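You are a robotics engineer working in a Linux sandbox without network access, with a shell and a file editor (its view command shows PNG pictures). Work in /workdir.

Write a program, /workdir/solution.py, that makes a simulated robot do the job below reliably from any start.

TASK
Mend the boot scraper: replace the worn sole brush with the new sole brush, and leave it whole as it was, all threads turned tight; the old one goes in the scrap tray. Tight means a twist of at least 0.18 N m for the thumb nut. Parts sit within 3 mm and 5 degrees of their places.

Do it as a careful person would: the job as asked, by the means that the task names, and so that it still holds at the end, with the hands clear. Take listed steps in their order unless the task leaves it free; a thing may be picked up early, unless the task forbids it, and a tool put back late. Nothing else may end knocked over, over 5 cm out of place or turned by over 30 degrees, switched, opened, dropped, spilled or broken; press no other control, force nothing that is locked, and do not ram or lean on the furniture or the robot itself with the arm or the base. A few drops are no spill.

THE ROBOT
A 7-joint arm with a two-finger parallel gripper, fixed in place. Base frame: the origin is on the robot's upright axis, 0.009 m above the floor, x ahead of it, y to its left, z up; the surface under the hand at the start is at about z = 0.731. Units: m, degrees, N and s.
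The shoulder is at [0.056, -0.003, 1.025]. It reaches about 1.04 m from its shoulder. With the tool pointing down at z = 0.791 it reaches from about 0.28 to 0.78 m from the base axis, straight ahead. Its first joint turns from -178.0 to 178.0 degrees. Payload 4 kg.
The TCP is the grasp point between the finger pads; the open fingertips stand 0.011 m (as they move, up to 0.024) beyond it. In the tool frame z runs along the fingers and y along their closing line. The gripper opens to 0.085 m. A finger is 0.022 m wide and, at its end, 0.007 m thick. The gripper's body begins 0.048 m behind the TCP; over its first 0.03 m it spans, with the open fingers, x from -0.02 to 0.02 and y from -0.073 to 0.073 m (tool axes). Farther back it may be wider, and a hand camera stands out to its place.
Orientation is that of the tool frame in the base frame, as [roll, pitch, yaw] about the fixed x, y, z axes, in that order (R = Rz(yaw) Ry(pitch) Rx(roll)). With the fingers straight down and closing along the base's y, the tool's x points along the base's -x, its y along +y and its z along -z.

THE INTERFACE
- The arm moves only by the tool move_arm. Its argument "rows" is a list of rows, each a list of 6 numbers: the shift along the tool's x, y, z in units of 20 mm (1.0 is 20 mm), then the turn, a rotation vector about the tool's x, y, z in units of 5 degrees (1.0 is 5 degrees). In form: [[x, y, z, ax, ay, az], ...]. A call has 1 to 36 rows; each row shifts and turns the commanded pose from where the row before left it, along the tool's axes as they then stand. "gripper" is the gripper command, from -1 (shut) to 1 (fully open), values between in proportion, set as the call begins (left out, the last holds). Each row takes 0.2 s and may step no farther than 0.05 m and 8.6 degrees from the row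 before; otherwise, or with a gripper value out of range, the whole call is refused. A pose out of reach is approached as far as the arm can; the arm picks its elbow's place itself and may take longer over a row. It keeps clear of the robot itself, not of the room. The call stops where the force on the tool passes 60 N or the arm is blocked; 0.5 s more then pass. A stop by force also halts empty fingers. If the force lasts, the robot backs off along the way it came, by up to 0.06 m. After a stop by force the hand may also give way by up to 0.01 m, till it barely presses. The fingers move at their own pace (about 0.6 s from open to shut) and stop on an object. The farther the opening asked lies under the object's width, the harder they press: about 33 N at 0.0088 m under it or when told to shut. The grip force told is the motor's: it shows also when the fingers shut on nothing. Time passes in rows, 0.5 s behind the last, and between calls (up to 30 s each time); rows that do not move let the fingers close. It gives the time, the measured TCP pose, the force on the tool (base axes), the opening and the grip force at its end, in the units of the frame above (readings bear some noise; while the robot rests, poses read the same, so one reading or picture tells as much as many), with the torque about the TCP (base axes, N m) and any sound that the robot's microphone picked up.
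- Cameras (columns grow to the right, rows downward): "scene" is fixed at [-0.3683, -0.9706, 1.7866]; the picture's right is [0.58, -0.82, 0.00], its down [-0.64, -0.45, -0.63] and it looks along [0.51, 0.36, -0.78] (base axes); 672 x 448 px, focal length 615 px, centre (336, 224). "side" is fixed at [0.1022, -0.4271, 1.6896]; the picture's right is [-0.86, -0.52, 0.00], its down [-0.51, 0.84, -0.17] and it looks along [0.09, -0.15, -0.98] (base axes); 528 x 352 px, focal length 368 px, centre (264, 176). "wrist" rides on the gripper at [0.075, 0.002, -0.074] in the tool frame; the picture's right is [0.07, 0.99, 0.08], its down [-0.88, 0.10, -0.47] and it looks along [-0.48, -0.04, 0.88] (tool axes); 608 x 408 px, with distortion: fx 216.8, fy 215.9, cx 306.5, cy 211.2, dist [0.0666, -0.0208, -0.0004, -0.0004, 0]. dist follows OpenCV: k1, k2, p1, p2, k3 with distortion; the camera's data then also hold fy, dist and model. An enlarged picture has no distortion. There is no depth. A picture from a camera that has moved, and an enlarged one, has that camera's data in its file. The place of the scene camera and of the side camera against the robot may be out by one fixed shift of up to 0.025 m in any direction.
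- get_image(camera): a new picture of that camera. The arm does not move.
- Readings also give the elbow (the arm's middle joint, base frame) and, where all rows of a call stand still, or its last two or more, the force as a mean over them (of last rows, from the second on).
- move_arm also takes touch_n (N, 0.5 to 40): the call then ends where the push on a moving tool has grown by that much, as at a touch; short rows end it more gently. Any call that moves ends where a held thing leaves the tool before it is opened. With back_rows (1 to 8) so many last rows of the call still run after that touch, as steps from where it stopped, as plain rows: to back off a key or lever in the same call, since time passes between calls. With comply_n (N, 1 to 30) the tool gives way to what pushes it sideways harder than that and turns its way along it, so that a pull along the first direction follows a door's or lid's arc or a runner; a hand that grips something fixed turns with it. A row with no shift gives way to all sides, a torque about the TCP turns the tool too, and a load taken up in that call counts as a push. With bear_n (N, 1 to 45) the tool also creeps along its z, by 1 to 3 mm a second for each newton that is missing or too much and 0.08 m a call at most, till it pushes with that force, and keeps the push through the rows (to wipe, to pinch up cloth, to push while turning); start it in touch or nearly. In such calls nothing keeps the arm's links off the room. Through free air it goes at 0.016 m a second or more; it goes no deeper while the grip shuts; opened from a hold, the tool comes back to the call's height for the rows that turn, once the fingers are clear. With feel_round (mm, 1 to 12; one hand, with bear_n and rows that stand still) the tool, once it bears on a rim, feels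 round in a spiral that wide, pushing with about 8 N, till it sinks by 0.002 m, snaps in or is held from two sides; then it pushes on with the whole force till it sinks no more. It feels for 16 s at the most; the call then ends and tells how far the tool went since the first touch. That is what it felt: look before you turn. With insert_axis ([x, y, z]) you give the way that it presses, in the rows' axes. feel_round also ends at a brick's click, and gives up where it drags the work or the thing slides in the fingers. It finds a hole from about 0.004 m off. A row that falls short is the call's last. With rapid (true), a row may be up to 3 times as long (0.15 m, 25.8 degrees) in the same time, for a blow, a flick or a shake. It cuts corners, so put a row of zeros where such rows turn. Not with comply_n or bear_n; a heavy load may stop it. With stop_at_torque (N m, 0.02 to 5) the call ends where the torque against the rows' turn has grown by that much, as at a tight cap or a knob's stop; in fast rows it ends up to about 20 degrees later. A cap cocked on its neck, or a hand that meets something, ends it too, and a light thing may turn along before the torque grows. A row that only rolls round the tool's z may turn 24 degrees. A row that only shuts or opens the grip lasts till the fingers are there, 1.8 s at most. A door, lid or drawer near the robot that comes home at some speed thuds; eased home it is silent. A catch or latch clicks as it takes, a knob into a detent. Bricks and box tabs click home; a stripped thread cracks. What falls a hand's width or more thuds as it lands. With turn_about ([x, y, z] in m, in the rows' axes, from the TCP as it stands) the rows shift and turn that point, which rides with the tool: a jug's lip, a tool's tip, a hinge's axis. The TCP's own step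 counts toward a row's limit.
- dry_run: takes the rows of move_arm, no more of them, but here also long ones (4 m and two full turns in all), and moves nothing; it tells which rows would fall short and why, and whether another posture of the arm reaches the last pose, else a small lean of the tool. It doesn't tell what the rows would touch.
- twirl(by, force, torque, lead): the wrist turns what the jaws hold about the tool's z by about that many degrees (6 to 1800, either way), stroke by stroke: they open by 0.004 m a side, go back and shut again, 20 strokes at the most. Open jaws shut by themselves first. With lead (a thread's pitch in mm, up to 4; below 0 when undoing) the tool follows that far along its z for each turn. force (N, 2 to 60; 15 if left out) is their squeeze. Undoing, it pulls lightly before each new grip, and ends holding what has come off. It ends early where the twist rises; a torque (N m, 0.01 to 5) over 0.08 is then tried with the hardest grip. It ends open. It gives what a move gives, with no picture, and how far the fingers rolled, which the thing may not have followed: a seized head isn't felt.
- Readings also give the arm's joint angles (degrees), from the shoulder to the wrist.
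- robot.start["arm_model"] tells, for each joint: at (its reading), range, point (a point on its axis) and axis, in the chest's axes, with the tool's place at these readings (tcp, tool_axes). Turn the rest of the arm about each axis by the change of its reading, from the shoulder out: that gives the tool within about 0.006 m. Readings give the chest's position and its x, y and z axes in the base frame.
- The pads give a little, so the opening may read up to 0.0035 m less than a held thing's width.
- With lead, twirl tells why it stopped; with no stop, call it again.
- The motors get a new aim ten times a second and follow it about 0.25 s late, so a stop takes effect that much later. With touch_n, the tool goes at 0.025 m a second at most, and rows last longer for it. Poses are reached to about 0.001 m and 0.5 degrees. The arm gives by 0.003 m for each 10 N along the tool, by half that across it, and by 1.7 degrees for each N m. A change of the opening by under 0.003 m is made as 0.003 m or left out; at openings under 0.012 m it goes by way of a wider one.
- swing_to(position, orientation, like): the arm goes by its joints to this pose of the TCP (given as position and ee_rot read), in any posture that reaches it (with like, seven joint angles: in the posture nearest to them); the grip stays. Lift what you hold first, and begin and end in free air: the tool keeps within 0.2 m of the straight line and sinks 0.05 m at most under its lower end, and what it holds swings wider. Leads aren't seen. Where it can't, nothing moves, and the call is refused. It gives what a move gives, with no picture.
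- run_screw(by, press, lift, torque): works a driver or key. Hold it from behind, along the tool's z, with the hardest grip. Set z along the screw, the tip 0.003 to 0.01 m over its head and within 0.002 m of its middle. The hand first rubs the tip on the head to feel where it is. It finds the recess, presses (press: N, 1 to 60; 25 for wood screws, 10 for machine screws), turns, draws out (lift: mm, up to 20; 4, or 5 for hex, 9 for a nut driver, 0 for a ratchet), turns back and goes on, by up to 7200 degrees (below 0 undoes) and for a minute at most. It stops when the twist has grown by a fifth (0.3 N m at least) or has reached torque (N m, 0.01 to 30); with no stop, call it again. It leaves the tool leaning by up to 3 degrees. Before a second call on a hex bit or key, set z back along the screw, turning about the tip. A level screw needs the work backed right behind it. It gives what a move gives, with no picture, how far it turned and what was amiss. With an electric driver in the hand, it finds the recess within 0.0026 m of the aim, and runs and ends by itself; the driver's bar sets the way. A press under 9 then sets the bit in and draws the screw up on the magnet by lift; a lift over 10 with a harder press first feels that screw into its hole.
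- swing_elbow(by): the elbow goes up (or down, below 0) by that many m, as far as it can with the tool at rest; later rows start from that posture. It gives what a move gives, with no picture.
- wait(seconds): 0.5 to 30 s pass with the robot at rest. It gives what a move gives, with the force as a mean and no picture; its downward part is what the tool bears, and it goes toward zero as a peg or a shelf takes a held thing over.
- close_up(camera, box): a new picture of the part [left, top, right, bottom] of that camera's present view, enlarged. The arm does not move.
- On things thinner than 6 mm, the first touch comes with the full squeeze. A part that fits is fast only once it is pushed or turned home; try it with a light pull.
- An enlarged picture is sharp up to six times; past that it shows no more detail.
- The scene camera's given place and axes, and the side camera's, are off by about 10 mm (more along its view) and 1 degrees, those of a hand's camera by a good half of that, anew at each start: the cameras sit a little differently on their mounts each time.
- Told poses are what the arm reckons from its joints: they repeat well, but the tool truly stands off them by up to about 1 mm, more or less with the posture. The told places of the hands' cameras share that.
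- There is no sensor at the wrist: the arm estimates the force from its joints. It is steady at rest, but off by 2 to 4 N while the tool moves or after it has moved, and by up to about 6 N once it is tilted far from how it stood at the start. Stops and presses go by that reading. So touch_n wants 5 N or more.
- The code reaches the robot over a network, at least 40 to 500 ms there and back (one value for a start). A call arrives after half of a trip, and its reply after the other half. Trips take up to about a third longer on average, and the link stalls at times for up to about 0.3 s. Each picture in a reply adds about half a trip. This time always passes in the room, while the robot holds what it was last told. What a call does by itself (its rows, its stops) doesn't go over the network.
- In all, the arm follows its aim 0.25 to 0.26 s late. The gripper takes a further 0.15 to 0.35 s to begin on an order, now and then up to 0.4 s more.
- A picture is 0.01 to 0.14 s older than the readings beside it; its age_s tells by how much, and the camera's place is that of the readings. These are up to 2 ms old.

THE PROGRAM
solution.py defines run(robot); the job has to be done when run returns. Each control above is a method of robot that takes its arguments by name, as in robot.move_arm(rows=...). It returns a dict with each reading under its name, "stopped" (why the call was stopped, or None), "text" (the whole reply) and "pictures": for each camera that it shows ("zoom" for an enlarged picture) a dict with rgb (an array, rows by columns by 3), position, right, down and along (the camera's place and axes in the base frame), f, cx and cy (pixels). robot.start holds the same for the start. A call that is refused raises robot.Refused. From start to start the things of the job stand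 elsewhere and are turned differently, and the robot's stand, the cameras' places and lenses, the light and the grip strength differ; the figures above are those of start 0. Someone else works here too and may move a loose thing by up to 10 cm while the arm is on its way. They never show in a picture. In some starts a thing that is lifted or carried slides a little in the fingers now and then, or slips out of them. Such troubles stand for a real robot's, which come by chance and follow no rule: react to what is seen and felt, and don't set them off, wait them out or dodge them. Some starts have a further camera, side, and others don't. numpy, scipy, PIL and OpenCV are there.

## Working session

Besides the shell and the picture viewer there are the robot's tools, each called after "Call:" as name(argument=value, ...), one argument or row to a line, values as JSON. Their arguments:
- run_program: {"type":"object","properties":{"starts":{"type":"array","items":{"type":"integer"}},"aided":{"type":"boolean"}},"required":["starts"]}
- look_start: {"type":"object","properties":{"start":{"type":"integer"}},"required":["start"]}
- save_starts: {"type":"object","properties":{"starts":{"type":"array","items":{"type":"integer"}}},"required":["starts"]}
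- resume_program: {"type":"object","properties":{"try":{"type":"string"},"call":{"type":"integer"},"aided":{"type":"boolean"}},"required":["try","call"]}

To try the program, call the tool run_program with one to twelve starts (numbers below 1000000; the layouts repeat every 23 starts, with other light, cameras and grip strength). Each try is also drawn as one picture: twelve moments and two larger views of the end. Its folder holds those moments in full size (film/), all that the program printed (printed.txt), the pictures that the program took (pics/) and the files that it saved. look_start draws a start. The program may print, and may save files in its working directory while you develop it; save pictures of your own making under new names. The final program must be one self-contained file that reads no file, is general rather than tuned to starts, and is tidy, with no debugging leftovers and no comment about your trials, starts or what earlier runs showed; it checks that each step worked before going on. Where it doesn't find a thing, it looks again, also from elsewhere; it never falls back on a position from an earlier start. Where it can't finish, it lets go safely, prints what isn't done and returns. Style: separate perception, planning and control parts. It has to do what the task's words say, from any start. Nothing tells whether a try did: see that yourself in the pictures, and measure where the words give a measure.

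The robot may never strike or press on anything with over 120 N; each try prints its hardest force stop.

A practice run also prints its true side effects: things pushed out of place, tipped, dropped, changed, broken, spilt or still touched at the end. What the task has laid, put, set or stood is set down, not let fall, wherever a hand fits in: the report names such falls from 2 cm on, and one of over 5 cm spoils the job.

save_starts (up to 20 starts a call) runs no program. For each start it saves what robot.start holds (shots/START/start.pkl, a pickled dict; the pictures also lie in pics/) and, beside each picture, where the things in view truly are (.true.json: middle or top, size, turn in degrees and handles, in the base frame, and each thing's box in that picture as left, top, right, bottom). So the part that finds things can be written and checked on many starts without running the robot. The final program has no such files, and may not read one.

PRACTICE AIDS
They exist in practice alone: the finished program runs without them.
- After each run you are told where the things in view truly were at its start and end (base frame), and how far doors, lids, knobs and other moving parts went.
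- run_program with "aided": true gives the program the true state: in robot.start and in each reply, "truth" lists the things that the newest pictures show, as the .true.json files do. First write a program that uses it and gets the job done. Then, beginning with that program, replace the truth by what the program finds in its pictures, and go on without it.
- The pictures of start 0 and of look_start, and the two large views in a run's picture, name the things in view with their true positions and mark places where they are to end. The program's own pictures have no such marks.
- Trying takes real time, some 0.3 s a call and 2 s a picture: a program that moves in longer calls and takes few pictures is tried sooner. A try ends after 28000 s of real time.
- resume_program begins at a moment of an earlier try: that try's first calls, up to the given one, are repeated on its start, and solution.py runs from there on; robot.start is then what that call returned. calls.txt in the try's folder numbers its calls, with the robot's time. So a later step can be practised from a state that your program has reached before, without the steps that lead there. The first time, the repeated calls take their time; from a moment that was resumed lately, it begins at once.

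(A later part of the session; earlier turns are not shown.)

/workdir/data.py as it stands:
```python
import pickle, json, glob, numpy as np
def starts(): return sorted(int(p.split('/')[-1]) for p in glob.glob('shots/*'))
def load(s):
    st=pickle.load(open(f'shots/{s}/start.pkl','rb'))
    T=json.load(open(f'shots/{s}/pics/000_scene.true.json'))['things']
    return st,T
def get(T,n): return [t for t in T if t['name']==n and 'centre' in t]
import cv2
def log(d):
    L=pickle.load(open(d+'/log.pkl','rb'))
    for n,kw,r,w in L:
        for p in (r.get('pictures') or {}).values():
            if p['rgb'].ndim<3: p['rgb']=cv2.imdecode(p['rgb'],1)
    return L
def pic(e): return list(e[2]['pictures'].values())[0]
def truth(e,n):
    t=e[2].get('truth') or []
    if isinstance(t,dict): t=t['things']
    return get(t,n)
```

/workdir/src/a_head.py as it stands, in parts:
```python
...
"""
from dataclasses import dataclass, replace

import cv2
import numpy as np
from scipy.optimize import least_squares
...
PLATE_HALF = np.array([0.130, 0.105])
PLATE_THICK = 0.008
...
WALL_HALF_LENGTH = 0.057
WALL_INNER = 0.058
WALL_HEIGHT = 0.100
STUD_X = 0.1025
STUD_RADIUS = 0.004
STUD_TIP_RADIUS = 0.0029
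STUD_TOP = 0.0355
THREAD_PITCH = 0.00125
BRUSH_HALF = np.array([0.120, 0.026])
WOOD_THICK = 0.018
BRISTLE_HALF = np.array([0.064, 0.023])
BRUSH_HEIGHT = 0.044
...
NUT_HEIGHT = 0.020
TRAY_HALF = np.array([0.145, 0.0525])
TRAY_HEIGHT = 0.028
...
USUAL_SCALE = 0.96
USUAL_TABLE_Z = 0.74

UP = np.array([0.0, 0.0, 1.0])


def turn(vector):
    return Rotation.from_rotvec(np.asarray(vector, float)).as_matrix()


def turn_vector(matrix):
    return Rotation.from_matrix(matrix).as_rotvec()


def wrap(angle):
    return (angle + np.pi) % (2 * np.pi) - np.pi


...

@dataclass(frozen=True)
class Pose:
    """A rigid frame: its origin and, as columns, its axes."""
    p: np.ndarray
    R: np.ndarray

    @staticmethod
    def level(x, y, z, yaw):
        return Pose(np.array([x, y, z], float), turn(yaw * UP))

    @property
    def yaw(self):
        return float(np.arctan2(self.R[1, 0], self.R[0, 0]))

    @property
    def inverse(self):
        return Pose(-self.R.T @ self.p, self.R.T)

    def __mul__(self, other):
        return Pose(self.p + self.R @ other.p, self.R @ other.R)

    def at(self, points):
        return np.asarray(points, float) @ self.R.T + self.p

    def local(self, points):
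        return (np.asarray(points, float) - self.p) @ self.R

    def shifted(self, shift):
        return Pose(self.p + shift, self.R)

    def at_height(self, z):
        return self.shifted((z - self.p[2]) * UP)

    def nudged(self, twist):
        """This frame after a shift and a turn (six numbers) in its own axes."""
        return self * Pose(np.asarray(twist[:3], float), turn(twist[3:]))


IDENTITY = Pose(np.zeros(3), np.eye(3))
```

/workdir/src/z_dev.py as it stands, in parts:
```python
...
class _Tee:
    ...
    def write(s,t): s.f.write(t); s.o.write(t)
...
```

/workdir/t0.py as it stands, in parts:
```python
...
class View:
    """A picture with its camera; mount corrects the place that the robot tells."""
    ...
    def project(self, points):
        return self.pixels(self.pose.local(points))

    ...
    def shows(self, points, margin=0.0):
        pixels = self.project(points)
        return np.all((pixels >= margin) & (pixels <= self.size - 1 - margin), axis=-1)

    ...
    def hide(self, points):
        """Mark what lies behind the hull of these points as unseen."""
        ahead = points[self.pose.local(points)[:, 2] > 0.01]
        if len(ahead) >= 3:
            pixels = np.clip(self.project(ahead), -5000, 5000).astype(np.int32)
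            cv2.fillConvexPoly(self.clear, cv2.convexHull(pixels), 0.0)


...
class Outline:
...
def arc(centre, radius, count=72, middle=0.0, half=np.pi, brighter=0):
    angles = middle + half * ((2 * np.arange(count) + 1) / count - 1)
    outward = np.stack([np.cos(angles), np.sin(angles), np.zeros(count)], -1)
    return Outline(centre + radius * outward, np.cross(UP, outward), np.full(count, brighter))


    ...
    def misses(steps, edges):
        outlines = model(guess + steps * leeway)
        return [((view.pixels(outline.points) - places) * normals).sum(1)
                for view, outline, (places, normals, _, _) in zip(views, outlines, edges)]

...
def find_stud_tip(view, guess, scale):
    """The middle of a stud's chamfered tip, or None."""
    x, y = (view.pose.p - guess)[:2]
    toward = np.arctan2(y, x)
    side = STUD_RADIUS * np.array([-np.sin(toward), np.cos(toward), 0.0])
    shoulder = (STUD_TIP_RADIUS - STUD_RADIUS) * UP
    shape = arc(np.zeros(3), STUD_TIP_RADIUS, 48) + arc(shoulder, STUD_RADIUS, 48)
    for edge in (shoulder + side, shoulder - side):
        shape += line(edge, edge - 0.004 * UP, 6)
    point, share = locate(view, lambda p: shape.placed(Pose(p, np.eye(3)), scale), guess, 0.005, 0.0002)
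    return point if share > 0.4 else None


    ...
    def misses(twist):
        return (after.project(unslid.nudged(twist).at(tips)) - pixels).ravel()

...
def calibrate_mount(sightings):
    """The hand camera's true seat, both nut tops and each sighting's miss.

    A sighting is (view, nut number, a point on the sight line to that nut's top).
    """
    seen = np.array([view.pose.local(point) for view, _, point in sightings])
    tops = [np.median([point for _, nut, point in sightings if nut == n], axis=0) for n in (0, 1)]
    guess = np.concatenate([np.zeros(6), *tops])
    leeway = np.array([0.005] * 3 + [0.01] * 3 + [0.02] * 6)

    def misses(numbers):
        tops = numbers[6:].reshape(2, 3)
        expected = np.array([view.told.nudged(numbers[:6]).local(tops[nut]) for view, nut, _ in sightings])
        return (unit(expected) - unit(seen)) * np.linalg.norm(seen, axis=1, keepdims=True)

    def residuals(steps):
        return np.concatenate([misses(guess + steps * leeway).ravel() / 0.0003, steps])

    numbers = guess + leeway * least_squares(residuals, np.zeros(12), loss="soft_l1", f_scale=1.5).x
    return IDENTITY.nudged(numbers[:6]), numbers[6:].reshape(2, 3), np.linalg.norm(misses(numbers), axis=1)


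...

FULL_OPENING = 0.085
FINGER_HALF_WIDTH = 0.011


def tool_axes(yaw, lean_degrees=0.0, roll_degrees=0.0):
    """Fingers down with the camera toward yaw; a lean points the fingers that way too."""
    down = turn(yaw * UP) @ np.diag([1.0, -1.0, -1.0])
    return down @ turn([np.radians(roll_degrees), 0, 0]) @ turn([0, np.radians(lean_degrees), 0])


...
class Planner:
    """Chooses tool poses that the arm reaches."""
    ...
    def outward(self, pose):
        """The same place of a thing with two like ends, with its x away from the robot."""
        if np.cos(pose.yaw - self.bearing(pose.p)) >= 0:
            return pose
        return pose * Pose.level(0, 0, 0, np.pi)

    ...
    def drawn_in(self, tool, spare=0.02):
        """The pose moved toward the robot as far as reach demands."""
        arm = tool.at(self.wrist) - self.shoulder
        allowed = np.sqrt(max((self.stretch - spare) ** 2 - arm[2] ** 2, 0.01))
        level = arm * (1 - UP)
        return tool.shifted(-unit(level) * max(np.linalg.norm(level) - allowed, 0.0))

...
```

View /workdir/v/m.png

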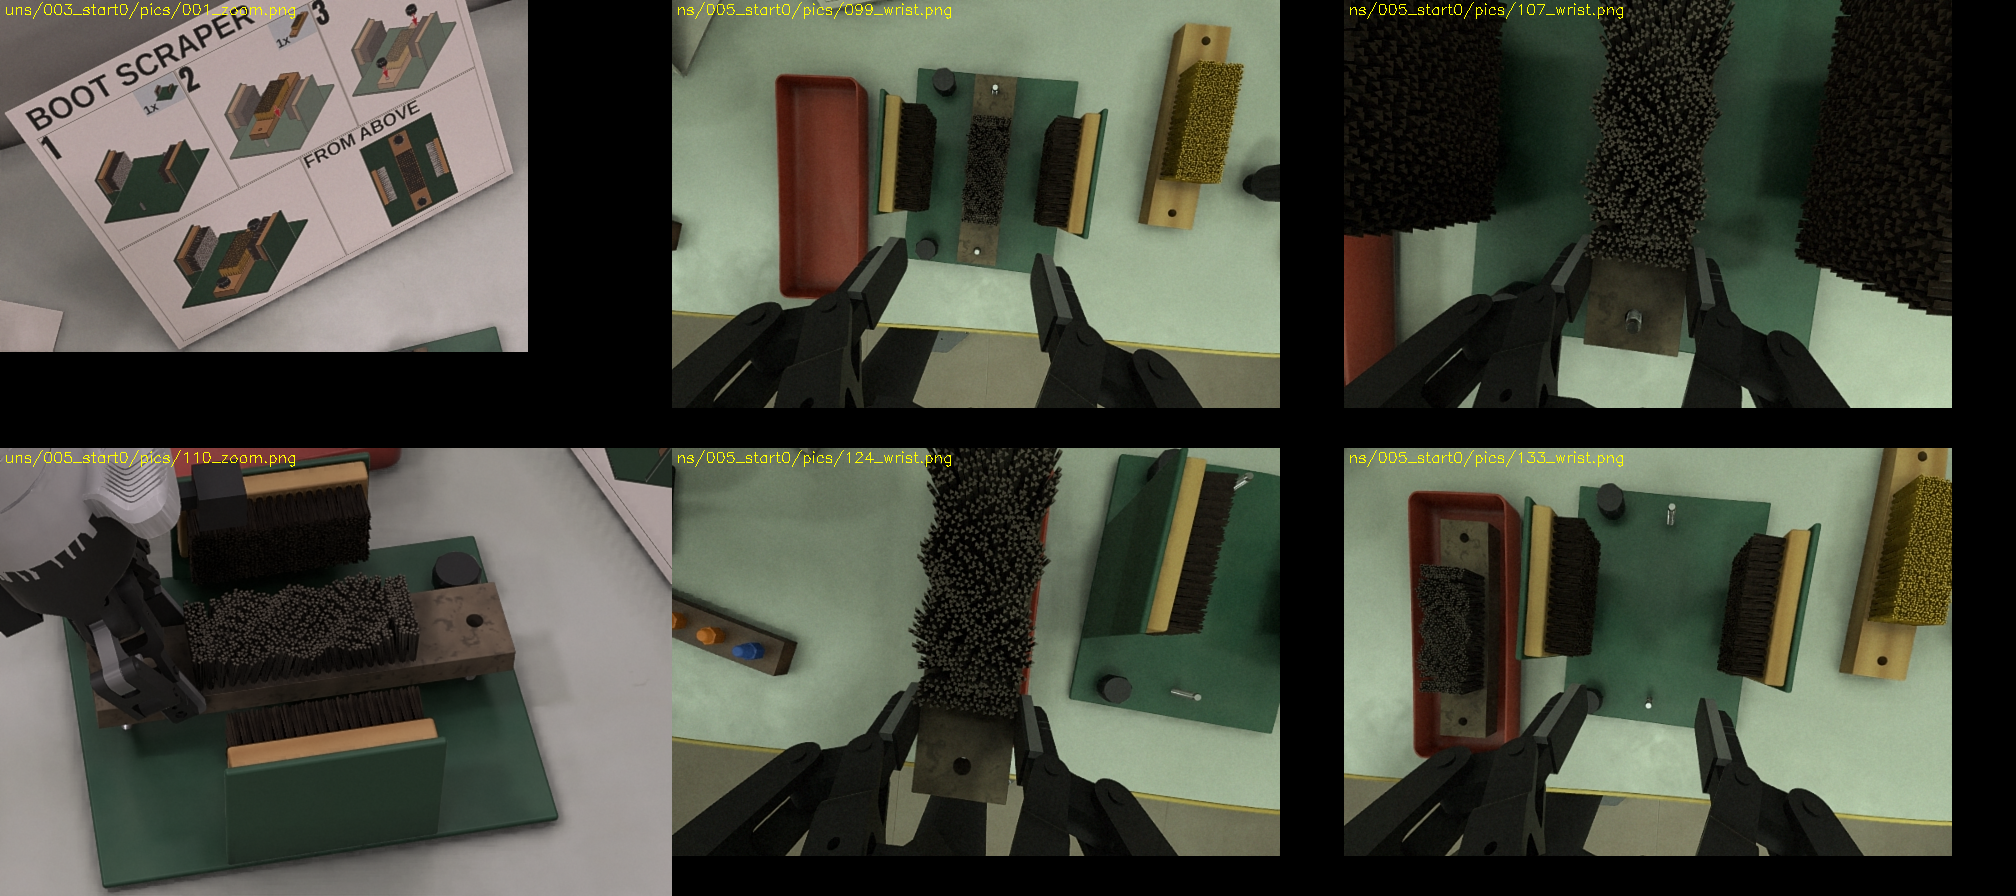

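```bash
cd /workdir && grep -v "^      T" runs/005_start0/printed.txt | cut -c1-170 | head -32; grep -v "^      T" runs/004_start0/printed.txt | cut -c1-260 | head -32; python3 - <<'E'
import pickle
st=pickle.load(open('/workdir/shots/0/start.pkl','rb'))
print(st['arm_model']['range'], st.keys())
E
```

```text
go [ 0.1996 -0.4934  0.931 ] t 468.2 [0.1989, -0.4937, 0.93] [-179.8, -25.0, -44.2] F [-1.0, 0.1, -0.9] M [0.04, -0.27, 0.07] w 0.0684 0.0 j [-87.8, 23.2, -5.3, 106.8, -2
wait t 469.5 [0.199, -0.4937, 0.9301] [-179.9, -25.0, -44.2] F [-1.0, 0.3, -0.6] M [0.04, -0.28, 0.07] w 0.0684 0.0 j [-87.8, 23.2, -5.3, 106.8, -25.4, 32.9, 58.5] None [
wait t 470.7 [0.199, -0.4937, 0.9301] [-179.9, -25.0, -44.2] F [-1.0, 0.0, -0.5] M [0.08, -0.27, 0.07] w 0.0684 0.1 j [-87.8, 23.2, -5.3, 106.8, -25.4, 32.9, 58.5] None [
wait t 472.0 [0.199, -0.4937, 0.9301] [-179.9, -25.0, -44.2] F [-1.1, 0.1, -0.7] M [0.06, -0.29, 0.07] w 0.0684 0.1 j [-87.8, 23.2, -5.3, 106.8, -25.4, 32.9, 58.5] None [
[0.025, 0, 0] t 472.9 [0.1996, -0.4945, 0.9301] [-179.9, -25.0, -44.1] F [-0.7, -0.3, -0.9] M [0.09, -0.15, 0.09] w 0.0684 0.0 j [-87.7, 23.3, -5.3, 106.6, -25.3, 33.0, 5
   wait t 474.7 [0.1996, -0.4944, 0.93] [-179.9, -25.0, -44.2] F [-0.7, -0.1, -0.9] M [0.07, -0.16, 0.09] w 0.0684 0.1 j [-87.7, 23.3, -5.3, 106.7, -25.3, 33.0, 58.4] Non
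[0.025, 0, 0] t 475.6 [0.1996, -0.4944, 0.93] [-179.9, -25.0, -44.2] F [-0.6, -0.1, -0.9] M [0.06, -0.16, 0.07] w 0.0684 0.0 j [-87.7, 23.3, -5.3, 106.7, -25.3, 33.0, 58.
   wait t 477.4 [0.1996, -0.4944, 0.93] [-179.9, -25.0, -44.2] F [-0.8, -0.1, -0.8] M [0.07, -0.17, 0.09] w 0.0684 0.0 j [-87.7, 23.3, -5.3, 106.7, -25.3, 33.0, 58.4] Non
[-0.025, 0, 0] t 478.3 [0.1996, -0.4944, 0.93] [-179.9, -25.0, -44.2] F [-0.6, -0.2, -1.0] M [0.07, -0.16, 0.08] w 0.0684 0.0 j [-87.7, 23.3, -5.3, 106.7, -25.3, 33.0, 58
   wait t 480.1 [0.1996, -0.4944, 0.93] [-179.9, -25.0, -44.2] F [-0.6, -0.1, -0.9] M [0.07, -0.16, 0.08] w 0.0684 0.0 j [-87.7, 23.3, -5.3, 106.7, -25.3, 33.0, 58.4] Non
[-0.025, 0, 0] t 481.0 [0.199, -0.4938, 0.9301] [-179.9, -25.0, -44.2] F [-1.0, -0.3, -0.5] M [0.13, -0.19, 0.13] w 0.0684 0.0 j [-87.8, 23.2, -5.3, 106.8, -25.4, 32.9, 5
   wait t 482.8 [0.1993, -0.494, 0.9299] [-179.9, -25.0, -44.2] F [-1.0, -0.4, -0.6] M [0.12, -0.19, 0.12] w 0.0684 0.1 j [-87.8, 23.2, -5.3, 106.8, -25.4, 32.9, 58.4] No
[0, 0.025, 0] t 483.7 [0.1993, -0.4941, 0.9299] [-179.9, -25.0, -44.2] F [-1.1, -0.3, -0.2] M [0.11, -0.21, 0.12] w 0.0684 0.1 j [-87.8, 23.2, -5.3, 106.8, -25.4, 32.9, 5
   wait t 485.5 [0.1993, -0.494, 0.9299] [-179.9, -25.0, -44.2] F [-1.0, -0.1, -0.3] M [0.09, -0.18, 0.12] w 0.0684 0.0 j [-87.8, 23.2, -5.3, 106.8, -25.4, 32.9, 58.4] No
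[0, -0.025, 0] t 486.4 [0.1993, -0.494, 0.9299] [-179.9, -25.0, -44.2] F [-1.2, -0.2, -0.5] M [0.1, -0.21, 0.13] w 0.0684 0.0 j [-87.8, 23.2, -5.3, 106.8, -25.4, 32.9, 58
   wait t 488.2 [0.1993, -0.494, 0.9299] [-179.9, -25.0, -44.2] F [-1.1, -0.3, -0.5] M [0.11, -0.21, 0.13] w 0.0684 0.0 j [-87.8, 23.2, -5.3, 106.8, -25.4, 32.9, 58.4] No
[0, 0, 0.5] t 489.1 [0.2021, -0.4967, 0.9205] [-179.9, -25.0, -44.1] F [-0.3, -0.9, 0.4] M [0.14, 0.03, 0.27] w 0.0684 0.1 j [-87.6, 24.5, -5.6, 106.9, -25.7, 31.5, 58.8]
   wait t 490.9 [0.202, -0.4968, 0.9207] [-179.9, -25.0, -44.2] F [-0.4, -1.2, 0.4] M [0.16, 0.02, 0.28] w 0.0684 0.0 j [-87.6, 24.4, -5.6, 106.9, -25.8, 31.5, 58.8] None
[0, 0, -0.5] t 491.8 [0.1992, -0.4941, 0.9304] [-179.9, -25.1, -44.2] F [-1.0, 0.0, -0.7] M [-0.02, -0.08, 0.04] w 0.0684 0.0 j [-87.8, 23.2, -5.3, 106.8, -25.4, 32.9, 58
   wait t 493.6 [0.1993, -0.4942, 0.9301] [-179.9, -25.0, -44.2] F [-0.8, 0.1, -0.7] M [-0.02, -0.07, 0.02] w 0.0684 0.0 j [-87.7, 23.2, -5.3, 106.7, -25.4, 32.9, 58.5] N
go [ 0.196  -0.4898  0.8255] t 495.5 [0.1952, -0.4892, 0.8252] [-179.9, -25.0, -44.2] F [0.3, -0.1, -1.4] M [-0.13, 0.06, 0.12] w 0.0684 0.1 j [-94.6, 35.2, -14.5, 114.0,
go [ 0.196  -0.4898  0.7655] t 499.0 [0.1967, -0.4903, 0.7667] [-179.9, -24.9, -43.7] F [-0.2, -0.5, 1.0] M [0.17, 0.09, 0.21] w 0.0684 0.0 j [-98.5, 44.4, -20.5, 114.8, 
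grip t 501.7 [0.1967, -0.4904, 0.7671] [179.7, -24.9, -43.6] F [-0.7, -0.3, 3.5] M [0.18, -0.05, 0.21] w 0.0504 33.2 j [-98.2, 44.3, -20.4, 115.0, -31.5, 3.9, 73.1] None 
grip t 503.0 [0.1966, -0.4904, 0.7671] [179.7, -25.0, -43.7] F [-0.2, 0.4, 4.8] M [0.17, 0.15, 0.1] w 0.0504 32.7 j [-98.3, 44.3, -20.5, 115.0, -31.5, 4.0, 73.1] None []
go [ 0.1966 -0.4904  0.8021] t 506.6 [0.1968, -0.4899, 0.8009] [179.6, -24.7, -43.6] F [-2.0, -2.2, -1.9] M [0.35, -0.13, 0.25] w 0.0504 32.9 j [-95.4, 38.8, -16.5, 114.4
   wait t 511.1 [0.1969, -0.4899, 0.8008] [179.7, -24.7, -43.6] F [-1.9, -2.2, -1.8] M [0.38, -0.12, 0.25] w 0.0504 32.5 j [-95.5, 38.8, -16.6, 114.4, -31.3, 10.1, 70.5] 
go [ 0.1969 -0.4899  0.8808] t 513.9 [0.1961, -0.4894, 0.8816] [179.7, -24.7, -43.6] F [0.8, -1.0, -1.8] M [0.17, 0.11, 0.07] w 0.0504 32.3 j [-90.5, 27.9, -8.9, 111.0, -
[{'name': 'scrap tray', 'centre': [0.361, -0.362, 0.745], 'size': [0.101, 0.28, 0.027], 'yaw': -131.0, 'tilt': 0, 'foot_top_z': [0.731, 0.758]}]
go [ 0.3043 -0.3127  0.8816] t 518.1 [0.3034, -0.3125, 0.8809] [-179.8, -25.1, -41.2] F [0.1, -1.3, -1.3] M [0.28, 0.09, 0.12] w 0.0504 32.6 j [-66.8, 15.4, -10.6, 134.2,
go [ 0.3043 -0.3127  0.7815] t 520.1 [0.3046, -0.3133, 0.7811] [-180.0, -25.3, -40.7] F [-0.4, -1.3, -1.0] M [0.32, 0.04, 0.21] w 0.0504 32.8 j [-79.6, 38.5, -29.5, 139.1
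go [ 0.3043 -0.3127  0.7565] t 523.3 [0.3053, -0.3134, 0.763] [179.9, -25.2, -41.2] F [-1.3, -0.3, -0.1] M [-0.01, -0.17, 0.27] w 0.0504 32.8 j [-79.4, 42.7, -30.1, 139.3
grip t 525.4 [0.3054, -0.3134, 0.763] [179.9, -25.1, -41.2] F [-0.9, -0.5, 0.0] M [0.11, -0.04, 0.27] w 0.0604 0.0 j [-79.4, 42.6, -30.0, 139.2, -28.5, -25.3, 48.1] None 
go [ 0.179 -0.474  0.926] t 4.1 [0.1789, -0.4744, 0.9263] [179.9, 0.0, -45.0] F [0.8, 0.5, 2.2] M [0.0, 0.15, 0.06] w 0.0472 0.1 j [-89.6, 32.5, -21.6, 87.8, 13.0, 62.2, 20.0] None []
go [ 0.179 -0.474  0.816] t 5.6 [0.1796, -0.4736, 0.8152] [179.9, 0.0, -45.2] F [1.3, -0.8, 0.5] M [0.13, 0.28, -0.01] w 0.0472 0.0 j [-86.9, 41.2, -17.4, 95.5, 16.2, 45.8, 17.0] None []
go [ 0.179 -0.474  0.785] t 8.3 [0.1782, -0.4738, 0.7857] [-179.8, 0.1, -44.9] F [1.5, -0.2, 0.1] M [-0.05, 0.26, 0.0] w 0.0472 0.0 j [-87.4, 44.4, -17.8, 96.3, 18.3, 42.3, 15.9] None []
go [ 0.179 -0.474  0.785] t 9.3 [0.1787, -0.4746, 0.7847] [-179.8, 0.1, -44.9] F [1.1, -0.3, 0.8] M [-0.09, 0.21, -0.03] w 0.0472 0.0 j [-87.3, 44.6, -17.7, 96.2, 18.3, 42.3, 15.8] None []
grip t 10.8 [0.1793, -0.4737, 0.7847] [180.0, 0.2, -44.8] F [3.0, 1.0, 0.5] M [-0.12, 0.13, -0.05] w 0.028 19.1 j [-87.0, 44.5, -17.5, 96.4, 18.4, 42.2, 15.5] None []
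grip t 12.2 [0.1793, -0.4737, 0.7847] [179.9, 0.2, -44.8] F [3.3, 0.7, 0.6] M [0.03, 0.08, -0.1] w 0.028 19.3 j [-86.9, 44.4, -17.5, 96.4, 18.5, 42.1, 15.5] None []
twirl t 74.2 [0.1804, -0.4742, 0.7871] [-179.0, -0.1, 135.0] F [1.5, 0.3, 0.4] M [-0.01, 0.15, 0.06] w 0.042 0.0 j [-103.4, 53.4, -48.3, 96.0, 49.3, 53.9, 170.3] None []
   >> ['mean force: [1.59, 0.33, 0.3]', 'fingers rolled: -720.0', 'strokes: 5'] ['mean force', 'fingers rolled', 'strokes']
twirl t 144.7 [0.1804, -0.4746, 0.7909] [-180.0, 0.3, 124.9] F [0.5, 0.4, 1.0] M [0.0, 0.11, 0.05] w 0.042 0.1 j [-100.6, 50.1, -41.3, 95.8, 41.2, 50.0, 166.9] None []
   >> ['mean force: [0.4, 0.46, 1.04]', 'fingers rolled: -710.0', 'strokes: 5'] ['mean force', 'fingers rolled', 'strokes']
twirl t 214.2 [0.1802, -0.4746, 0.7941] [-179.8, 0.2, 125.1] F [1.2, -0.6, 1.6] M [0.15, 0.19, 0.02] w 0.042 0.1 j [-100.4, 49.7, -41.2, 95.7, 40.9, 50.4, 167.3] None []
   >> ['mean force: [1.16, -0.54, 1.49]', 'fingers rolled: -720.0', 'strokes: 5'] ['mean force', 'fingers rolled', 'strokes']
twirl t 249.7 [0.1804, -0.4738, 0.8006] [-179.5, 0.5, 125.2] F [1.0, -0.1, -0.5] M [-0.07, 0.1, -0.06] w 0.028 32.5 j [-101.2, 49.3, -42.7, 96.1, 41.8, 51.1, 166.4] it has come off its thread and is still held []
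   >> ['fingers rolled: -360.0', 'strokes: 3', 'stopped: it has come off its thread and is still held'] ['fingers rolled', 'strokes']
go [ 0.1804 -0.4738  0.8306] t 252.9 [0.1802, -0.4739, 0.8311] [-179.5, 0.5, 125.2] F [0.2, -0.6, 0.4] M [0.03, 0.01, 0.01] w 0.028 33.0 j [-102.3, 46.7, -44.8, 94.7, 39.3, 54.8, 168.4] None []
go [ 0.2214 -0.4245  0.8311] t 257.0 [0.2218, -0.4245, 0.8305] [180.0, 0.0, 45.0] F [1.8, -1.5, 0.4] M [0.2, 0.24, 0.0] w 0.028 32.6 j [-85.0, 37.5, -23.8, 101.6, 20.3, 45.1, 96.1] None []
go [ 0.2214 -0.4245  0.759 ] t 262.2 [0.2222, -0.4237, 0.782] [179.9, 0.0, 45.2] F [0.4, -0.3, 0.3] M [0.09, 0.1, 0.09] w 0.028 33.0 j [-83.1, 42.3, -21.0, 103.9, 23.0, 38.0, 94.0] stopped in row 18: the force on the tool changed by as much as was asked; the c
   >> ["joints allow a turn about the tool's z of: [350.0, -120.0]", "stopped in row 18: the force on the tool changed by as much as was asked; the commanded pose now lies on the row's line, as far along as the tool got"] ["joints allow a turn about the tool's
grip t 263.6 [0.218, -0.4198, 0.7795] [-180.0, -0.1, 45.2] F [-4.7, 6.0, -2.4] M [-0.13, 0.01, 0.25] w 0.0436 0.0 j [-83.5, 42.3, -20.9, 104.8, 23.2, 37.2, 94.1] None []
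   >> ['mean force: [-3.1, 3.96, -1.25]', "joints allow a turn about the tool's z of: [350.0, -120.0]"] ['mean force', "joints allow a turn about the tool's z of"]
go [ 0.218  -0.4198  0.8295] t 264.7 [0.2215, -0.4245, 0.8321] [179.8, 0.0, 45.1] F [1.7, -0.4, 0.5] M [0.08, 0.2, 0.05] w 0.0448 0.1 j [-85.1, 37.2, -23.8, 101.7, 20.1, 45.1, 96.4] None []
go [ 0.2215 -0.4245  0.9121] t 267.0 [0.222, -0.4244, 0.9122] [179.8, 0.0, 45.2] F [-2.7, 0.5, -0.3] M [-0.03, -0.39, 0.01] w 0.0448 0.2 j [-87.3, 30.2, -26.9, 96.1, 15.7, 57.2, 100.2] None []
go [ 0.32  -0.612  0.928] t 270.1 [0.3196, -0.6125, 0.9267] [-179.9, 0.4, -45.1] F [1.1, 0.9, 0.0] M [-0.16, 0.19, 0.05] w 0.048 0.1 j [-67.5, 57.2, -1.3, 35.8, 1.2, 87.4, 21.6] None []
go [ 0.32  -0.612  0.818] t 271.7 [0.3195, -0.6127, 0.8179] [-180.0, -0.1, -45.0] F [-0.3, -0.6, 0.7] M [0.13, 0.03, 0.06] w 0.048 0.1 j [-67.6, 60.9, -1.2, 48.0, 1.1, 71.0, 21.7] None []
go [ 0.32  -0.612  0.787] t 274.6 [0.3203, -0.6116, 0.7875] [-180.0, -0.1, -45.0] F [-0.3, -0.2, 0.2] M [-0.02, -0.08, 0.11] w 0.048 0.0 j [-67.5, 62.8, -1.1, 49.8, 1.0, 67.3, 21.6] None []
go [ 0.32  -0.612  0.787] t 275.5 [0.3195, -0.6121, 0.7866] [-180.0, -0.1, -45.0] F [-0.7, 0.0, 0.0] M [-0.08, -0.17, 0.11] w 0.048 0.0 j [-67.6, 62.8, -1.1, 49.8, 1.0, 67.3, 21.7] None []
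grip t 277.9 [0.3201, -0.6118, 0.7867] [179.9, -0.1, -45.0] F [-0.9, -0.3, 0.7] M [-0.09, -0.14, 0.12] w 0.0272 19.0 j [-67.5, 62.8, -1.1, 49.9, 1.0, 67.2, 21.6] None []
grip t 279.2 [0.3201, -0.6118, 0.7867] [-180.0, -0.1, -45.0] F [-0.9, -0.1, 0.8] M [-0.07, -0.16, 0.12] w 0.0272 19.0 j [-67.5, 62.8, -1.1, 49.9, 1.0, 67.2, 21.6] None []
twirl t 341.7 [0.3208, -0.6124, 0.7894] [-179.6, 0.3, 104.5] F [0.5, 0.5, 0.0] M [-0.08, 0.04, 0.01] w 0.0412 0.0 j [-75.4, 65.0, -24.8, 49.2, 24.4, 69.6, 160.0] None []
   >> ['mean force: [0.39, 0.44, -0.04]', 'fingers rolled: -690.0', 'strokes: 5'] ['mean force', 'fingers rolled', 'strokes']
twirl t 412.8 [0.3204, -0.6117, 0.7921] [179.9, 0.7, 104.7] F [-0.4, -0.2, -0.4] M [0.1, -0.01, 0.0] w 0.0412 0.2 j [-75.4, 64.1, -23.5, 50.3, 22.6, 68.5, 160.9] None []
   >> ['mean force: [-0.44, -0.18, -0.33]', 'fingers rolled: -720.0', 'strokes: 5'] ['mean force', 'fingers rolled', 'strokes']
[[-175.0, 175.0], [-126.0, 126.0], [-175.0, 175.0], [2.0, 145.0], [-175.0, 175.0], [-117.0, 117.0], [-175.0, 175.0]] dict_keys(['stopped', 'text', 'time_s', 'position', 'ee_rot', 'ft_force', 'moment', 'grip_width', 'grasp_force', 'joint angles', 'elbow', 'chest position', 'chest axes', 'pictures', 'arm_model'])
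```

```bash
cd /workdir && python3 - <<'E'
import re
p='src/a_head.py'; s=open(p).read()
s=s.replace("from dataclasses import dataclass, replace\n","from dataclasses import dataclass\nfrom functools import partial\nfrom itertools import product\n")
s=s.replace("STUD_TIP_RADIUS = 0.0029\n","STUD_TIP_RADIUS = 0.003\nSTUD_CHAMFER = 0.0017\n")
s=s.replace("USUAL_TABLE_Z = 0.74\n","USUAL_TABLE_Z = 0.74\nTIGHT_NUT_TOP = PLATE_THICK + WOOD_THICK + NUT_HEIGHT\nNEAR, FAR = -1, 1\n\nFULL_OPENING = 0.085\nFINGER_HALF_WIDTH = 0.011\n")
s=s.replace('''        return self * Pose(np.asarray(twist[:3], float), turn(twist[3:]))

''','''        return self * Pose(np.asarray(twist[:3], float), turn(twist[3:]))

    def twist_to(self, other):
        step = self.inverse * other
        return np.concatenate([step.p, turn_vector(step.R)])

''')
s=s.rstrip('\n')+'''


@dataclass(frozen=True)
class Block:
    """A box that stands on the origin of its frame."""
    pose: Pose
    half: np.ndarray
    height: float

    @property
    def points(self):
        """Points along its upper and lower edges."""
        run = np.linspace(-1, 1, 15)
        ring = np.array([*product(run, (-1, 1)), *product((-1, 1), run)]) * self.half
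        return self.pose.at([[x, y, z] for (x, y), z in product(ring, (0, self.height))])

    def gap(self, points):
        """The distance to the nearest of these points; below zero if one is inside."""
        beyond = abs(self.pose.local(points) - self.height / 2 * UP) - [*self.half, self.height / 2]
        return float((np.linalg.norm(np.maximum(beyond, 0), axis=1) + np.minimum(beyond.max(1), 0)).min())


def fingertip_depth(opening):
    """How far the fingertips stand beyond the TCP; they swing out as the jaws shut."""
    sideways = 0.0375 - (FULL_OPENING - opening) / 2
    return float(np.sqrt(0.057 ** 2 - sideways ** 2) - 0.032)


def ridge(corners):
    return np.vstack([np.linspace(a, b, 7) for a, b in zip(corners, corners[1:])])


def finger_points(opening, side):
    """Points on the outside of one finger and its links, in the tool's frame."""
    half, tip = opening / 2, fingertip_depth(opening)
    edge = ridge([(0.02, 0.008, -0.075), (0.02, half + 0.003, tip - 0.045), (0.011, half, tip - 0.037),
                  (0.011, half, tip), (0.011, half + 0.007, tip), (0.012, half + 0.009, tip - 0.037),
                  (0.014, half + 0.031, tip - 0.05), (0.014, 0.068, -0.07), (0.02, 0.068, -0.09)])
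    return np.vstack([edge * [1, side, 1], edge * [-1, side, 1]])


def hand_points(opening):
    """Points on the outside of the whole hand with its camera, in the tool's frame."""
    body = ridge([(0.056, 0.023, -0.084), (0.095, 0.023, -0.062), (0.11, 0.023, -0.09), (0.04, 0.04, -0.15),
                  (0.035, 0.04, -0.085), (-0.035, 0.04, -0.085), (-0.04, 0.04, -0.2)])
    return np.vstack([finger_points(opening, 1), finger_points(opening, -1), body, body * [1, -1, 1]])


class Bench:
    """What is known of the things on the table."""

    def __init__(self):
        self.scale = USUAL_SCALE
        self.plate = self.tray = self.new_brush = None
        self.nut_tops = {}

    @property
    def table_z(self):
        return float(self.plate.p[2])

    @property
    def seat(self):
        """The pose of a sole brush that sits on the scraper."""
        return self.plate.shifted(self.scale * PLATE_THICK * UP)

    def on_stud(self, end, height):
        return self.plate.at(self.scale * np.array([end * STUD_X, 0, height]))

    def block(self, pose, half, height):
        return Block(pose, self.scale * np.asarray(half), self.scale * height)

    def walls(self):
        """The scraper's two side brushes."""
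        middle, half = (PLATE_HALF[1] + WALL_INNER) / 2, (PLATE_HALF[1] - WALL_INNER) / 2
        return [self.block(self.plate * Pose.level(0, side * self.scale * middle, 0, 0),
                           (WALL_HALF_LENGTH, half), WALL_HEIGHT) for side in (1, -1)]

    def brush_blocks(self, pose):
        return [self.block(pose, BRUSH_HALF, WOOD_THICK), self.block(pose, BRISTLE_HALF, BRUSH_HEIGHT)]

'''
open(p,'w').write(s)
p='src/b_see.py'; s=open(p).read()
s=s.replace("shoulder = (STUD_TIP_RADIUS - STUD_RADIUS) * UP","shoulder = -STUD_CHAMFER * UP")
s=s.replace('''    A sighting is (view, nut number, a point on the sight line to that nut's top).''','''    A sighting is (view, end of the scraper, a point on the sight line to that nut's top).''')
s=s.replace("for _, nut, point in sightings if nut == n], axis=0) for n in (0, 1)]","for _, end, point in sightings if end == e], axis=0) for e in (NEAR, FAR)]")
s=s.replace('''        tops = numbers[6:].reshape(2, 3)
        expected = np.array([view.told.nudged(numbers[:6]).local(tops[nut]) for view, nut, _ in sightings])''','''        tops = {NEAR: numbers[6:9], FAR: numbers[9:]}
        expected = np.array([view.told.nudged(numbers[:6]).local(tops[end]) for view, end, _ in sightings])''')
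s=s.replace('''    return IDENTITY.nudged(numbers[:6]), numbers[6:].reshape(2, 3), np.linalg.norm(misses(numbers), axis=1)''','''    return (IDENTITY.nudged(numbers[:6]), {NEAR: numbers[6:9], FAR: numbers[9:]},
            np.linalg.norm(misses(numbers), axis=1))''')
open(p,'w').write(s)

p='src/c_plan.py'; s=open(p).read()
s=s.replace('''FULL_OPENING = 0.085
FINGER_HALF_WIDTH = 0.011
''','''NUT_OPENING = 0.046
NUT_GRIP_ABOVE = 0.009
NUT_LOOK_ABOVE = 0.045
BRUSH_OPENING = 0.068
TRAVEL_HEIGHT = WALL_HEIGHT + 0.05
NEAREST_WRIST = 0.28
''')
s=re.sub(r'def fingertip_depth.*?\n\n\n','',s,flags=re.S)
s=s.rstrip('\n')+'''

    def trouble(self, tool, hand, blocks):
        """Zero for a pose in easy reach and well clear of the blocks; more, the worse it is."""
        spare = self.spare(tool)
        gap = min(block.gap(tool.at(hand)) for block in blocks)
        shortfalls = [0.012 - spare, 0.012 - gap, 10 * (0.005 - spare), 10 * (0.003 - gap),
                      NEAREST_WRIST - self.stretch + spare]
        return float(np.maximum(shortfalls, 0).sum())

    def nut_grip(self, bench, tops):
        """The best upright pose for holding a nut that stands at one of these places."""
        hand, blocks = hand_points(NUT_OPENING), bench.walls() + bench.brush_blocks(bench.seat)
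        tools = [Pose(top + NUT_GRIP_ABOVE * UP, tool_axes(self.bearing(top) + swing))
                 for top, swing in product(tops, np.radians(np.arange(-155, 156, 5)))]
        return min(tools, key=lambda tool: self.trouble(tool, hand, blocks)
                   + 0.01 * abs(bench.plate.local(tool.at(self.camera.p))[1]))

    def parking_grip(self, bench, end):
        """The tool pose that stands a nut on a free corner of the plate."""
        corners = [[end * 0.1, side * 0.07, PLATE_THICK + NUT_HEIGHT] for side in (1, -1)]
        return self.nut_grip(bench, bench.plate.at(bench.scale * np.array(corners)))

    def brush_grip(self, bench, places):
        """The tool's pose in a brush's frame that serves best at all these places of the brush.

        The hand does not fit between the side brushes, so it leans in over the near end.
        """
        hand, walls = hand_points(BRUSH_OPENING), bench.walls()
        depth = fingertip_depth(2 * bench.scale * BRUSH_HALF[1])
        rated = []
        for lean, back, roll in product(range(10, 46, 5), np.arange(0.062, 0.1, 0.006), (0, -5, 5)):
            axes = tool_axes(0, lean, roll)
            height = 0.003 + FINGER_HALF_WIDTH * abs(axes[2, 0]) + BRUSH_OPENING / 2 * abs(axes[2, 1])
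            grip = Pose(np.array([-back, 0, height]) - depth * axes[:, 2], axes)
            oddness = 1e-4 * abs(lean - 27) + 0.1 * back + 1e-3 * abs(roll)
            rated.append((oddness + sum(self.trouble(place * grip, hand, walls) for place in places), grip))
        return min(rated, key=lambda entry: entry[0])[1]

    def scraper_shift(self, bench):
        """The slide over the table that brings the far stud within reach of an upright hand."""
        over_stud = Pose(bench.on_stud(FAR, TIGHT_NUT_TOP) + 0.06 * UP, tool_axes(0))
        if self.spare(over_stud) > 0.004:
            return np.zeros(3)
        rim = bench.block(bench.plate, PLATE_HALF, PLATE_THICK).points
        others = [bench.block(bench.tray, TRAY_HALF, TRAY_HEIGHT), *bench.brush_blocks(bench.new_brush)]

        def cost(shift):
            swept = np.vstack([rim + share * shift for share in (0.25, 0.5, 0.75, 1)])
            crowding = max(0.008 - min(block.gap(swept) for block in others), 0)
            lacking = max(0.015 - self.spare(over_stud.shifted(shift)), 0)
            return np.linalg.norm(shift) + abs(shift @ bench.plate.R[:, 1]) + 5 * crowding + 10 * lacking

        return min((turn((bench.plate.yaw + swing) * UP) @ [-length, 0, 0] for swing, length
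                    in product(np.radians(np.arange(-30, 31, 10)), np.arange(0.01, 0.2, 0.004))), key=cost)

'''
open(p,'w').write(s)
E
cat > src/d_arm.py <<'E'

# ---------------------------------------------------------------------------
# Control
# ---------------------------------------------------------------------------

STILL = [0.0] * 6
ROW_UNITS = np.array([0.02] * 3 + [np.radians(5)] * 3)


class Failed(Exception):
    """A step did not work out."""


def read_pose(reply):
    return Pose(np.array(reply["position"], float),
                Rotation.from_euler("xyz", reply["ee_rot"], degrees=True).as_matrix())


def grip_command(opening):
    return float(np.clip(2 * opening / FULL_OPENING - 1, -1, 1))


class Arm:
    """Moves the robot and takes its pictures.

    aim estimates the pose that the motors were last told, since rows count from there.
    """

    def __init__(self, robot, planner):
        self.robot, self.planner = robot, planner
        self.reading = robot.start
        self.aim = self.pose
        self.mount = IDENTITY
        self.lens = View(robot.start["pictures"]["wrist"])

    @property
    def pose(self):
        return read_pose(self.reading)

    @property
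    def opening(self):
        return float(self.reading["grip_width"])

    @property
    def holding(self):
        return self.reading["grasp_force"] > 5 and self.opening > 0.008

    def wrist_turn(self, target):
        """The turn about the upright toward a target that keeps the last joint in its range."""
        here, bearing = self.aim, self.planner.bearing
        if abs(wrap(target.yaw - here.yaw)) < 0.2:
            return wrap(target.yaw - here.yaw)
        last_joint = np.radians(self.reading["joint angles"][-1])
        wound = last_joint + wrap(here.yaw - bearing(here.p) - last_joint)
        return wrap(target.yaw - bearing(target.p)) - wound + wrap(bearing(target.p) - bearing(here.p))

    def path(self, target, step):
        here, swing = self.aim, self.wrist_turn(target)
        lean = turn_vector(here.R.T @ turn(-swing * UP) @ target.R)
        degrees = np.degrees(np.hypot(swing, np.linalg.norm(lean)))
        count = int(max(np.linalg.norm(target.p - here.p) / step, degrees / 7)) + 1
        paces = np.ones(count) if count < 3 else np.array([0.5, *np.ones(count - 1), 0.5, 0.0])
        return [self.planner.drawn_in(Pose(here.p + share * (target.p - here.p),
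                                           turn(share * swing * UP) @ here.R @ turn(share * lean)), 0.003)
                for share in np.cumsum(paces) / paces.sum()]

    def move(self, target, step=0.035, **options):
        """Go straight to a pose; gives why the move was stopped, or None."""
        start, path = self.aim, [self.aim, *self.path(target, step)]
        rows = [(a.twist_to(b) / ROW_UNITS).tolist() for a, b in zip(path, path[1:])]
        for first in range(0, len(rows), 36):
            self.reading = self.robot.move_arm(rows=rows[first:first + 36], **options)
            if self.reading["stopped"]:
                self.aim = self.pose
                return self.reading["stopped"]
        lag = path[-1].twist_to(self.pose)
        self.aim = path[-1].nudged(0.35 * lag)
        return None

    def go(self, target, **options):
        """A move that should meet nothing."""
        stopped = self.move(target, **options)
        if stopped or np.linalg.norm(self.pose.p - target.p) > 0.01:
            raise Failed(f"the arm did not get to its pose ({stopped or 'out of reach'})")

    def creep(self, target, touch_n=8):
        self.go(target, step=0.005, touch_n=touch_n)

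    def rise(self, z, **options):
        if self.aim.p[2] < z - 0.002:
            self.go(self.planner.drawn_in(self.aim.at_height(z), 0.004), **options)

    def travel(self, target, height, **options):
        """Go up to a height, across, and straight down to a pose."""
        self.rise(height)
        self.go(self.planner.drawn_in(target.at_height(max(height, target.p[2])), 0.004), **options)
        if target.p[2] < height:
            self.go(self.planner.drawn_in(target, 0.004), step=0.02)

    def touch_down(self, target, margin=0.004):
        """Lower the tool till it touches near a pose; gives how far above the pose that was."""
        stopped = None
        if self.aim.p[2] > target.p[2] + 2 * margin:
            stopped = self.move(target.shifted(margin * UP), step=0.004, touch_n=7)
        stopped = stopped or self.move(target.shifted(-2 * margin * UP), step=0.001, touch_n=6)
        if not stopped or not self.holding:
            raise Failed("no touch was felt with the thing in hand")
        return float(self.pose.p[2] - target.p[2])

    def set_opening(self, opening):
        self.reading = self.robot.move_arm(rows=[STILL], gripper=grip_command(opening))

    def grip(self, width):
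        self.set_opening(0.0)
        self.reading = self.robot.move_arm(rows=[STILL])
        if abs(self.opening - width) > 0.004:
            raise Failed(f"the fingers shut to {self.opening * 1000:.0f} mm, not {width * 1000:.0f} mm")

    def press_and_turn(self, degrees, force):
        """Bear on what is under the tool while turning about its axis."""
        rows = [STILL] * 3 + [[0, 0, 0, 0, 0, degrees / 150]] * 30
        self.reading = self.robot.move_arm(rows=rows, bear_n=force, stop_at_torque=0.4)
        self.aim = self.pose

    def twirl(self, degrees, torque):
        """Run a nut along its thread; gives why that ended ("" if it may go on) and the turn made."""
        lead = 1000 * THREAD_PITCH * (0.96 if degrees > 0 else -0.8)
        self.reading = self.robot.twirl(by=degrees, lead=lead, force=20, torque=torque)
        self.aim = self.pose
        return self.reading["stopped"] or "", abs(self.reading["fingers rolled"])

    def view(self, picture):
        view = View(picture, self.mount)
        for side in (1, -1):
            view.hide(self.pose.at(finger_points(self.opening, side)))
        return view

    def look(self):
        return self.view(self.robot.get_image(camera="wrist")["pictures"]["wrist"])

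    def zoom(self, point, radius):
        """An enlarged hand picture round a point, or None if the point is out of view."""
        lens = self.lens
        lens.told, lens.mount = self.pose * self.planner.camera, self.mount
        if not lens.shows(point, 6):
            return None
        rim = lens.project(arc(point, radius, 12).points)
        low, high = rim.min(0), rim.max(0)
        half = lens.size * np.clip(((high - low) / lens.size).max(), 1 / 6, 0.9) / 2
        middle = np.clip((low + high) / 2, half, lens.size - half)
        box = [int(round(edge)) for edge in (*(middle - half), *(middle + half))]
        return self.view(self.robot.close_up(camera="wrist", box=box)["pictures"]["zoom"])

E
cat src/a_head.py src/b_see.py src/c_plan.py src/d_arm.py > t0.py
cat > t4.py <<'E'
from t0 import *; import data,time
for s in range(23):
    st,T=data.load(s); pl=Planner(st); b=Bench()
    def P(n):
        t=data.get(T,n)[0]; return pl.outward(Pose.level(*t['centre'][:2],t['foot_top_z'][0],np.radians(t['yaw']+90)))
    b.plate=P('boot scraper'); b.tray=P('scrap tray'); b.new_brush=P('new sole brush'); b.scale=data.get(T,'boot scraper')[0]['size'][1]/.26
    t0=time.time()
    sh=pl.scraper_shift(b); o='%2d sh %s'%(s,np.round(sh@b.plate.R*1000)[:2])
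    b.plate=b.plate.shifted(sh)
    if sh.any():
        rim=b.block(b.plate,PLATE_HALF,PLATE_THICK).points; o+=' gaps %.3f %.3f'%(b.block(b.tray,TRAY_HALF,TRAY_HEIGHT).gap(rim),b.brush_blocks(b.new_brush)[0].gap(rim))
    for e in (NEAR,FAR):
        g=pl.parking_grip(b,e); o+=' | park y%+.2f yaw%4.0f gap%3.0f sp%3.0f'%(b.plate.local(g.p)[1],np.degrees(wrap(g.yaw-b.plate.yaw)),1000*min(w.gap(g.at(hand_points(.046))) for w in b.walls()),1000*pl.spare(g))
    for pp in (b.tray,b.new_brush):
        g=pl.brush_grip(b,[b.seat,pp]); tip=g.at([0,0,.0215])
        o+=' | lean%3.0f x%4.0f roll%2.0f'%(np.degrees(np.arcsin(g.R[0,2])),tip[0]*1000,np.degrees(np.arcsin(g.R[2,1])))
        for q in (b.seat,pp): o+=' g%3.0f s%3.0f'%(1000*min(w.gap((q*g).at(hand_points(.068))) for w in b.walls()),1000*pl.spare(q*g))
    print(o,'%.1f'%(time.time()-t0))
E
python3 t4.py
```

```text
 0 sh [0. 0.] | park y+0.07 yaw-178 gap 21 sp273 | park y+0.07 yaw  -2 gap 21 sp 92 | lean 20 x -68 roll 0 g 16 s315 g 72 s441 | lean 25 x -62 roll 0 g 15 s332 g 58 s118 0.1
 1 sh [0. 0.] | park y+0.07 yaw-180 gap 20 sp277 | park y-0.07 yaw   0 gap 20 sp 51 | lean 25 x -62 roll 0 g 13 s316 g 35 s429 | lean 25 x -62 roll 0 g 13 s316 g 17 s156 0.1Traceback (most recent call last):
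  File "/workdir/t4.py", line 6, in <module>
    b.plate=P('boot scraper'); b.tray=P('scrap tray'); b.new_brush=P('new sole brush'); b.scale=data.get(T,'boot scraper')[0]['size'][1]/.26
                                      ~^^^^^^^^^^^^^^
  File "/workdir/t4.py", line 5, in P
    t=data.get(T,n)[0]; return pl.outward(Pose.level(*t['centre'][:2],t['foot_top_z'][0],np.radians(t['yaw']+90)))
      ~~~~~~~~~~~~~^^^
IndexError: list index out of range
```

```bash
cd /workdir && python3 - <<'E'
p='data.py'; s=open(p).read()
s=s.replace("    T=json.load(open(f'shots/{s}/pics/000_scene.true.json'))['things']","    T=sum((json.load(open(f))['things'] for f in sorted(glob.glob(f'shots/{s}/pics/*.true.json'))),[])")
open(p,'w').write(s)
E
python3 t4.py
```

```text
 0 sh [0. 0.] | park y+0.07 yaw-178 gap 21 sp273 | park y+0.07 yaw  -2 gap 21 sp 92 | lean 20 x -68 roll 0 g 16 s315 g 72 s441 | lean 25 x -62 roll 0 g 15 s332 g 58 s118 0.1
 1 sh [0. 0.] | park y+0.07 yaw-180 gap 20 sp277 | park y-0.07 yaw   0 gap 20 sp 51 | lean 25 x -62 roll 0 g 13 s316 g 35 s429 | lean 25 x -62 roll 0 g 13 s316 g 17 s156 0.1Traceback (most recent call last):
  File "/workdir/t4.py", line 6, in <module>
    b.plate=P('boot scraper'); b.tray=P('scrap tray'); b.new_brush=P('new sole brush'); b.scale=data.get(T,'boot scraper')[0]['size'][1]/.26
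                                      ~^^^^^^^^^^^^^^
  File "/workdir/t4.py", line 5, in P
    t=data.get(T,n)[0]; return pl.outward(Pose.level(*t['centre'][:2],t['foot_top_z'][0],np.radians(t['yaw']+90)))
      ~~~~~~~~~~~~~^^^
IndexError: list index out of range
```

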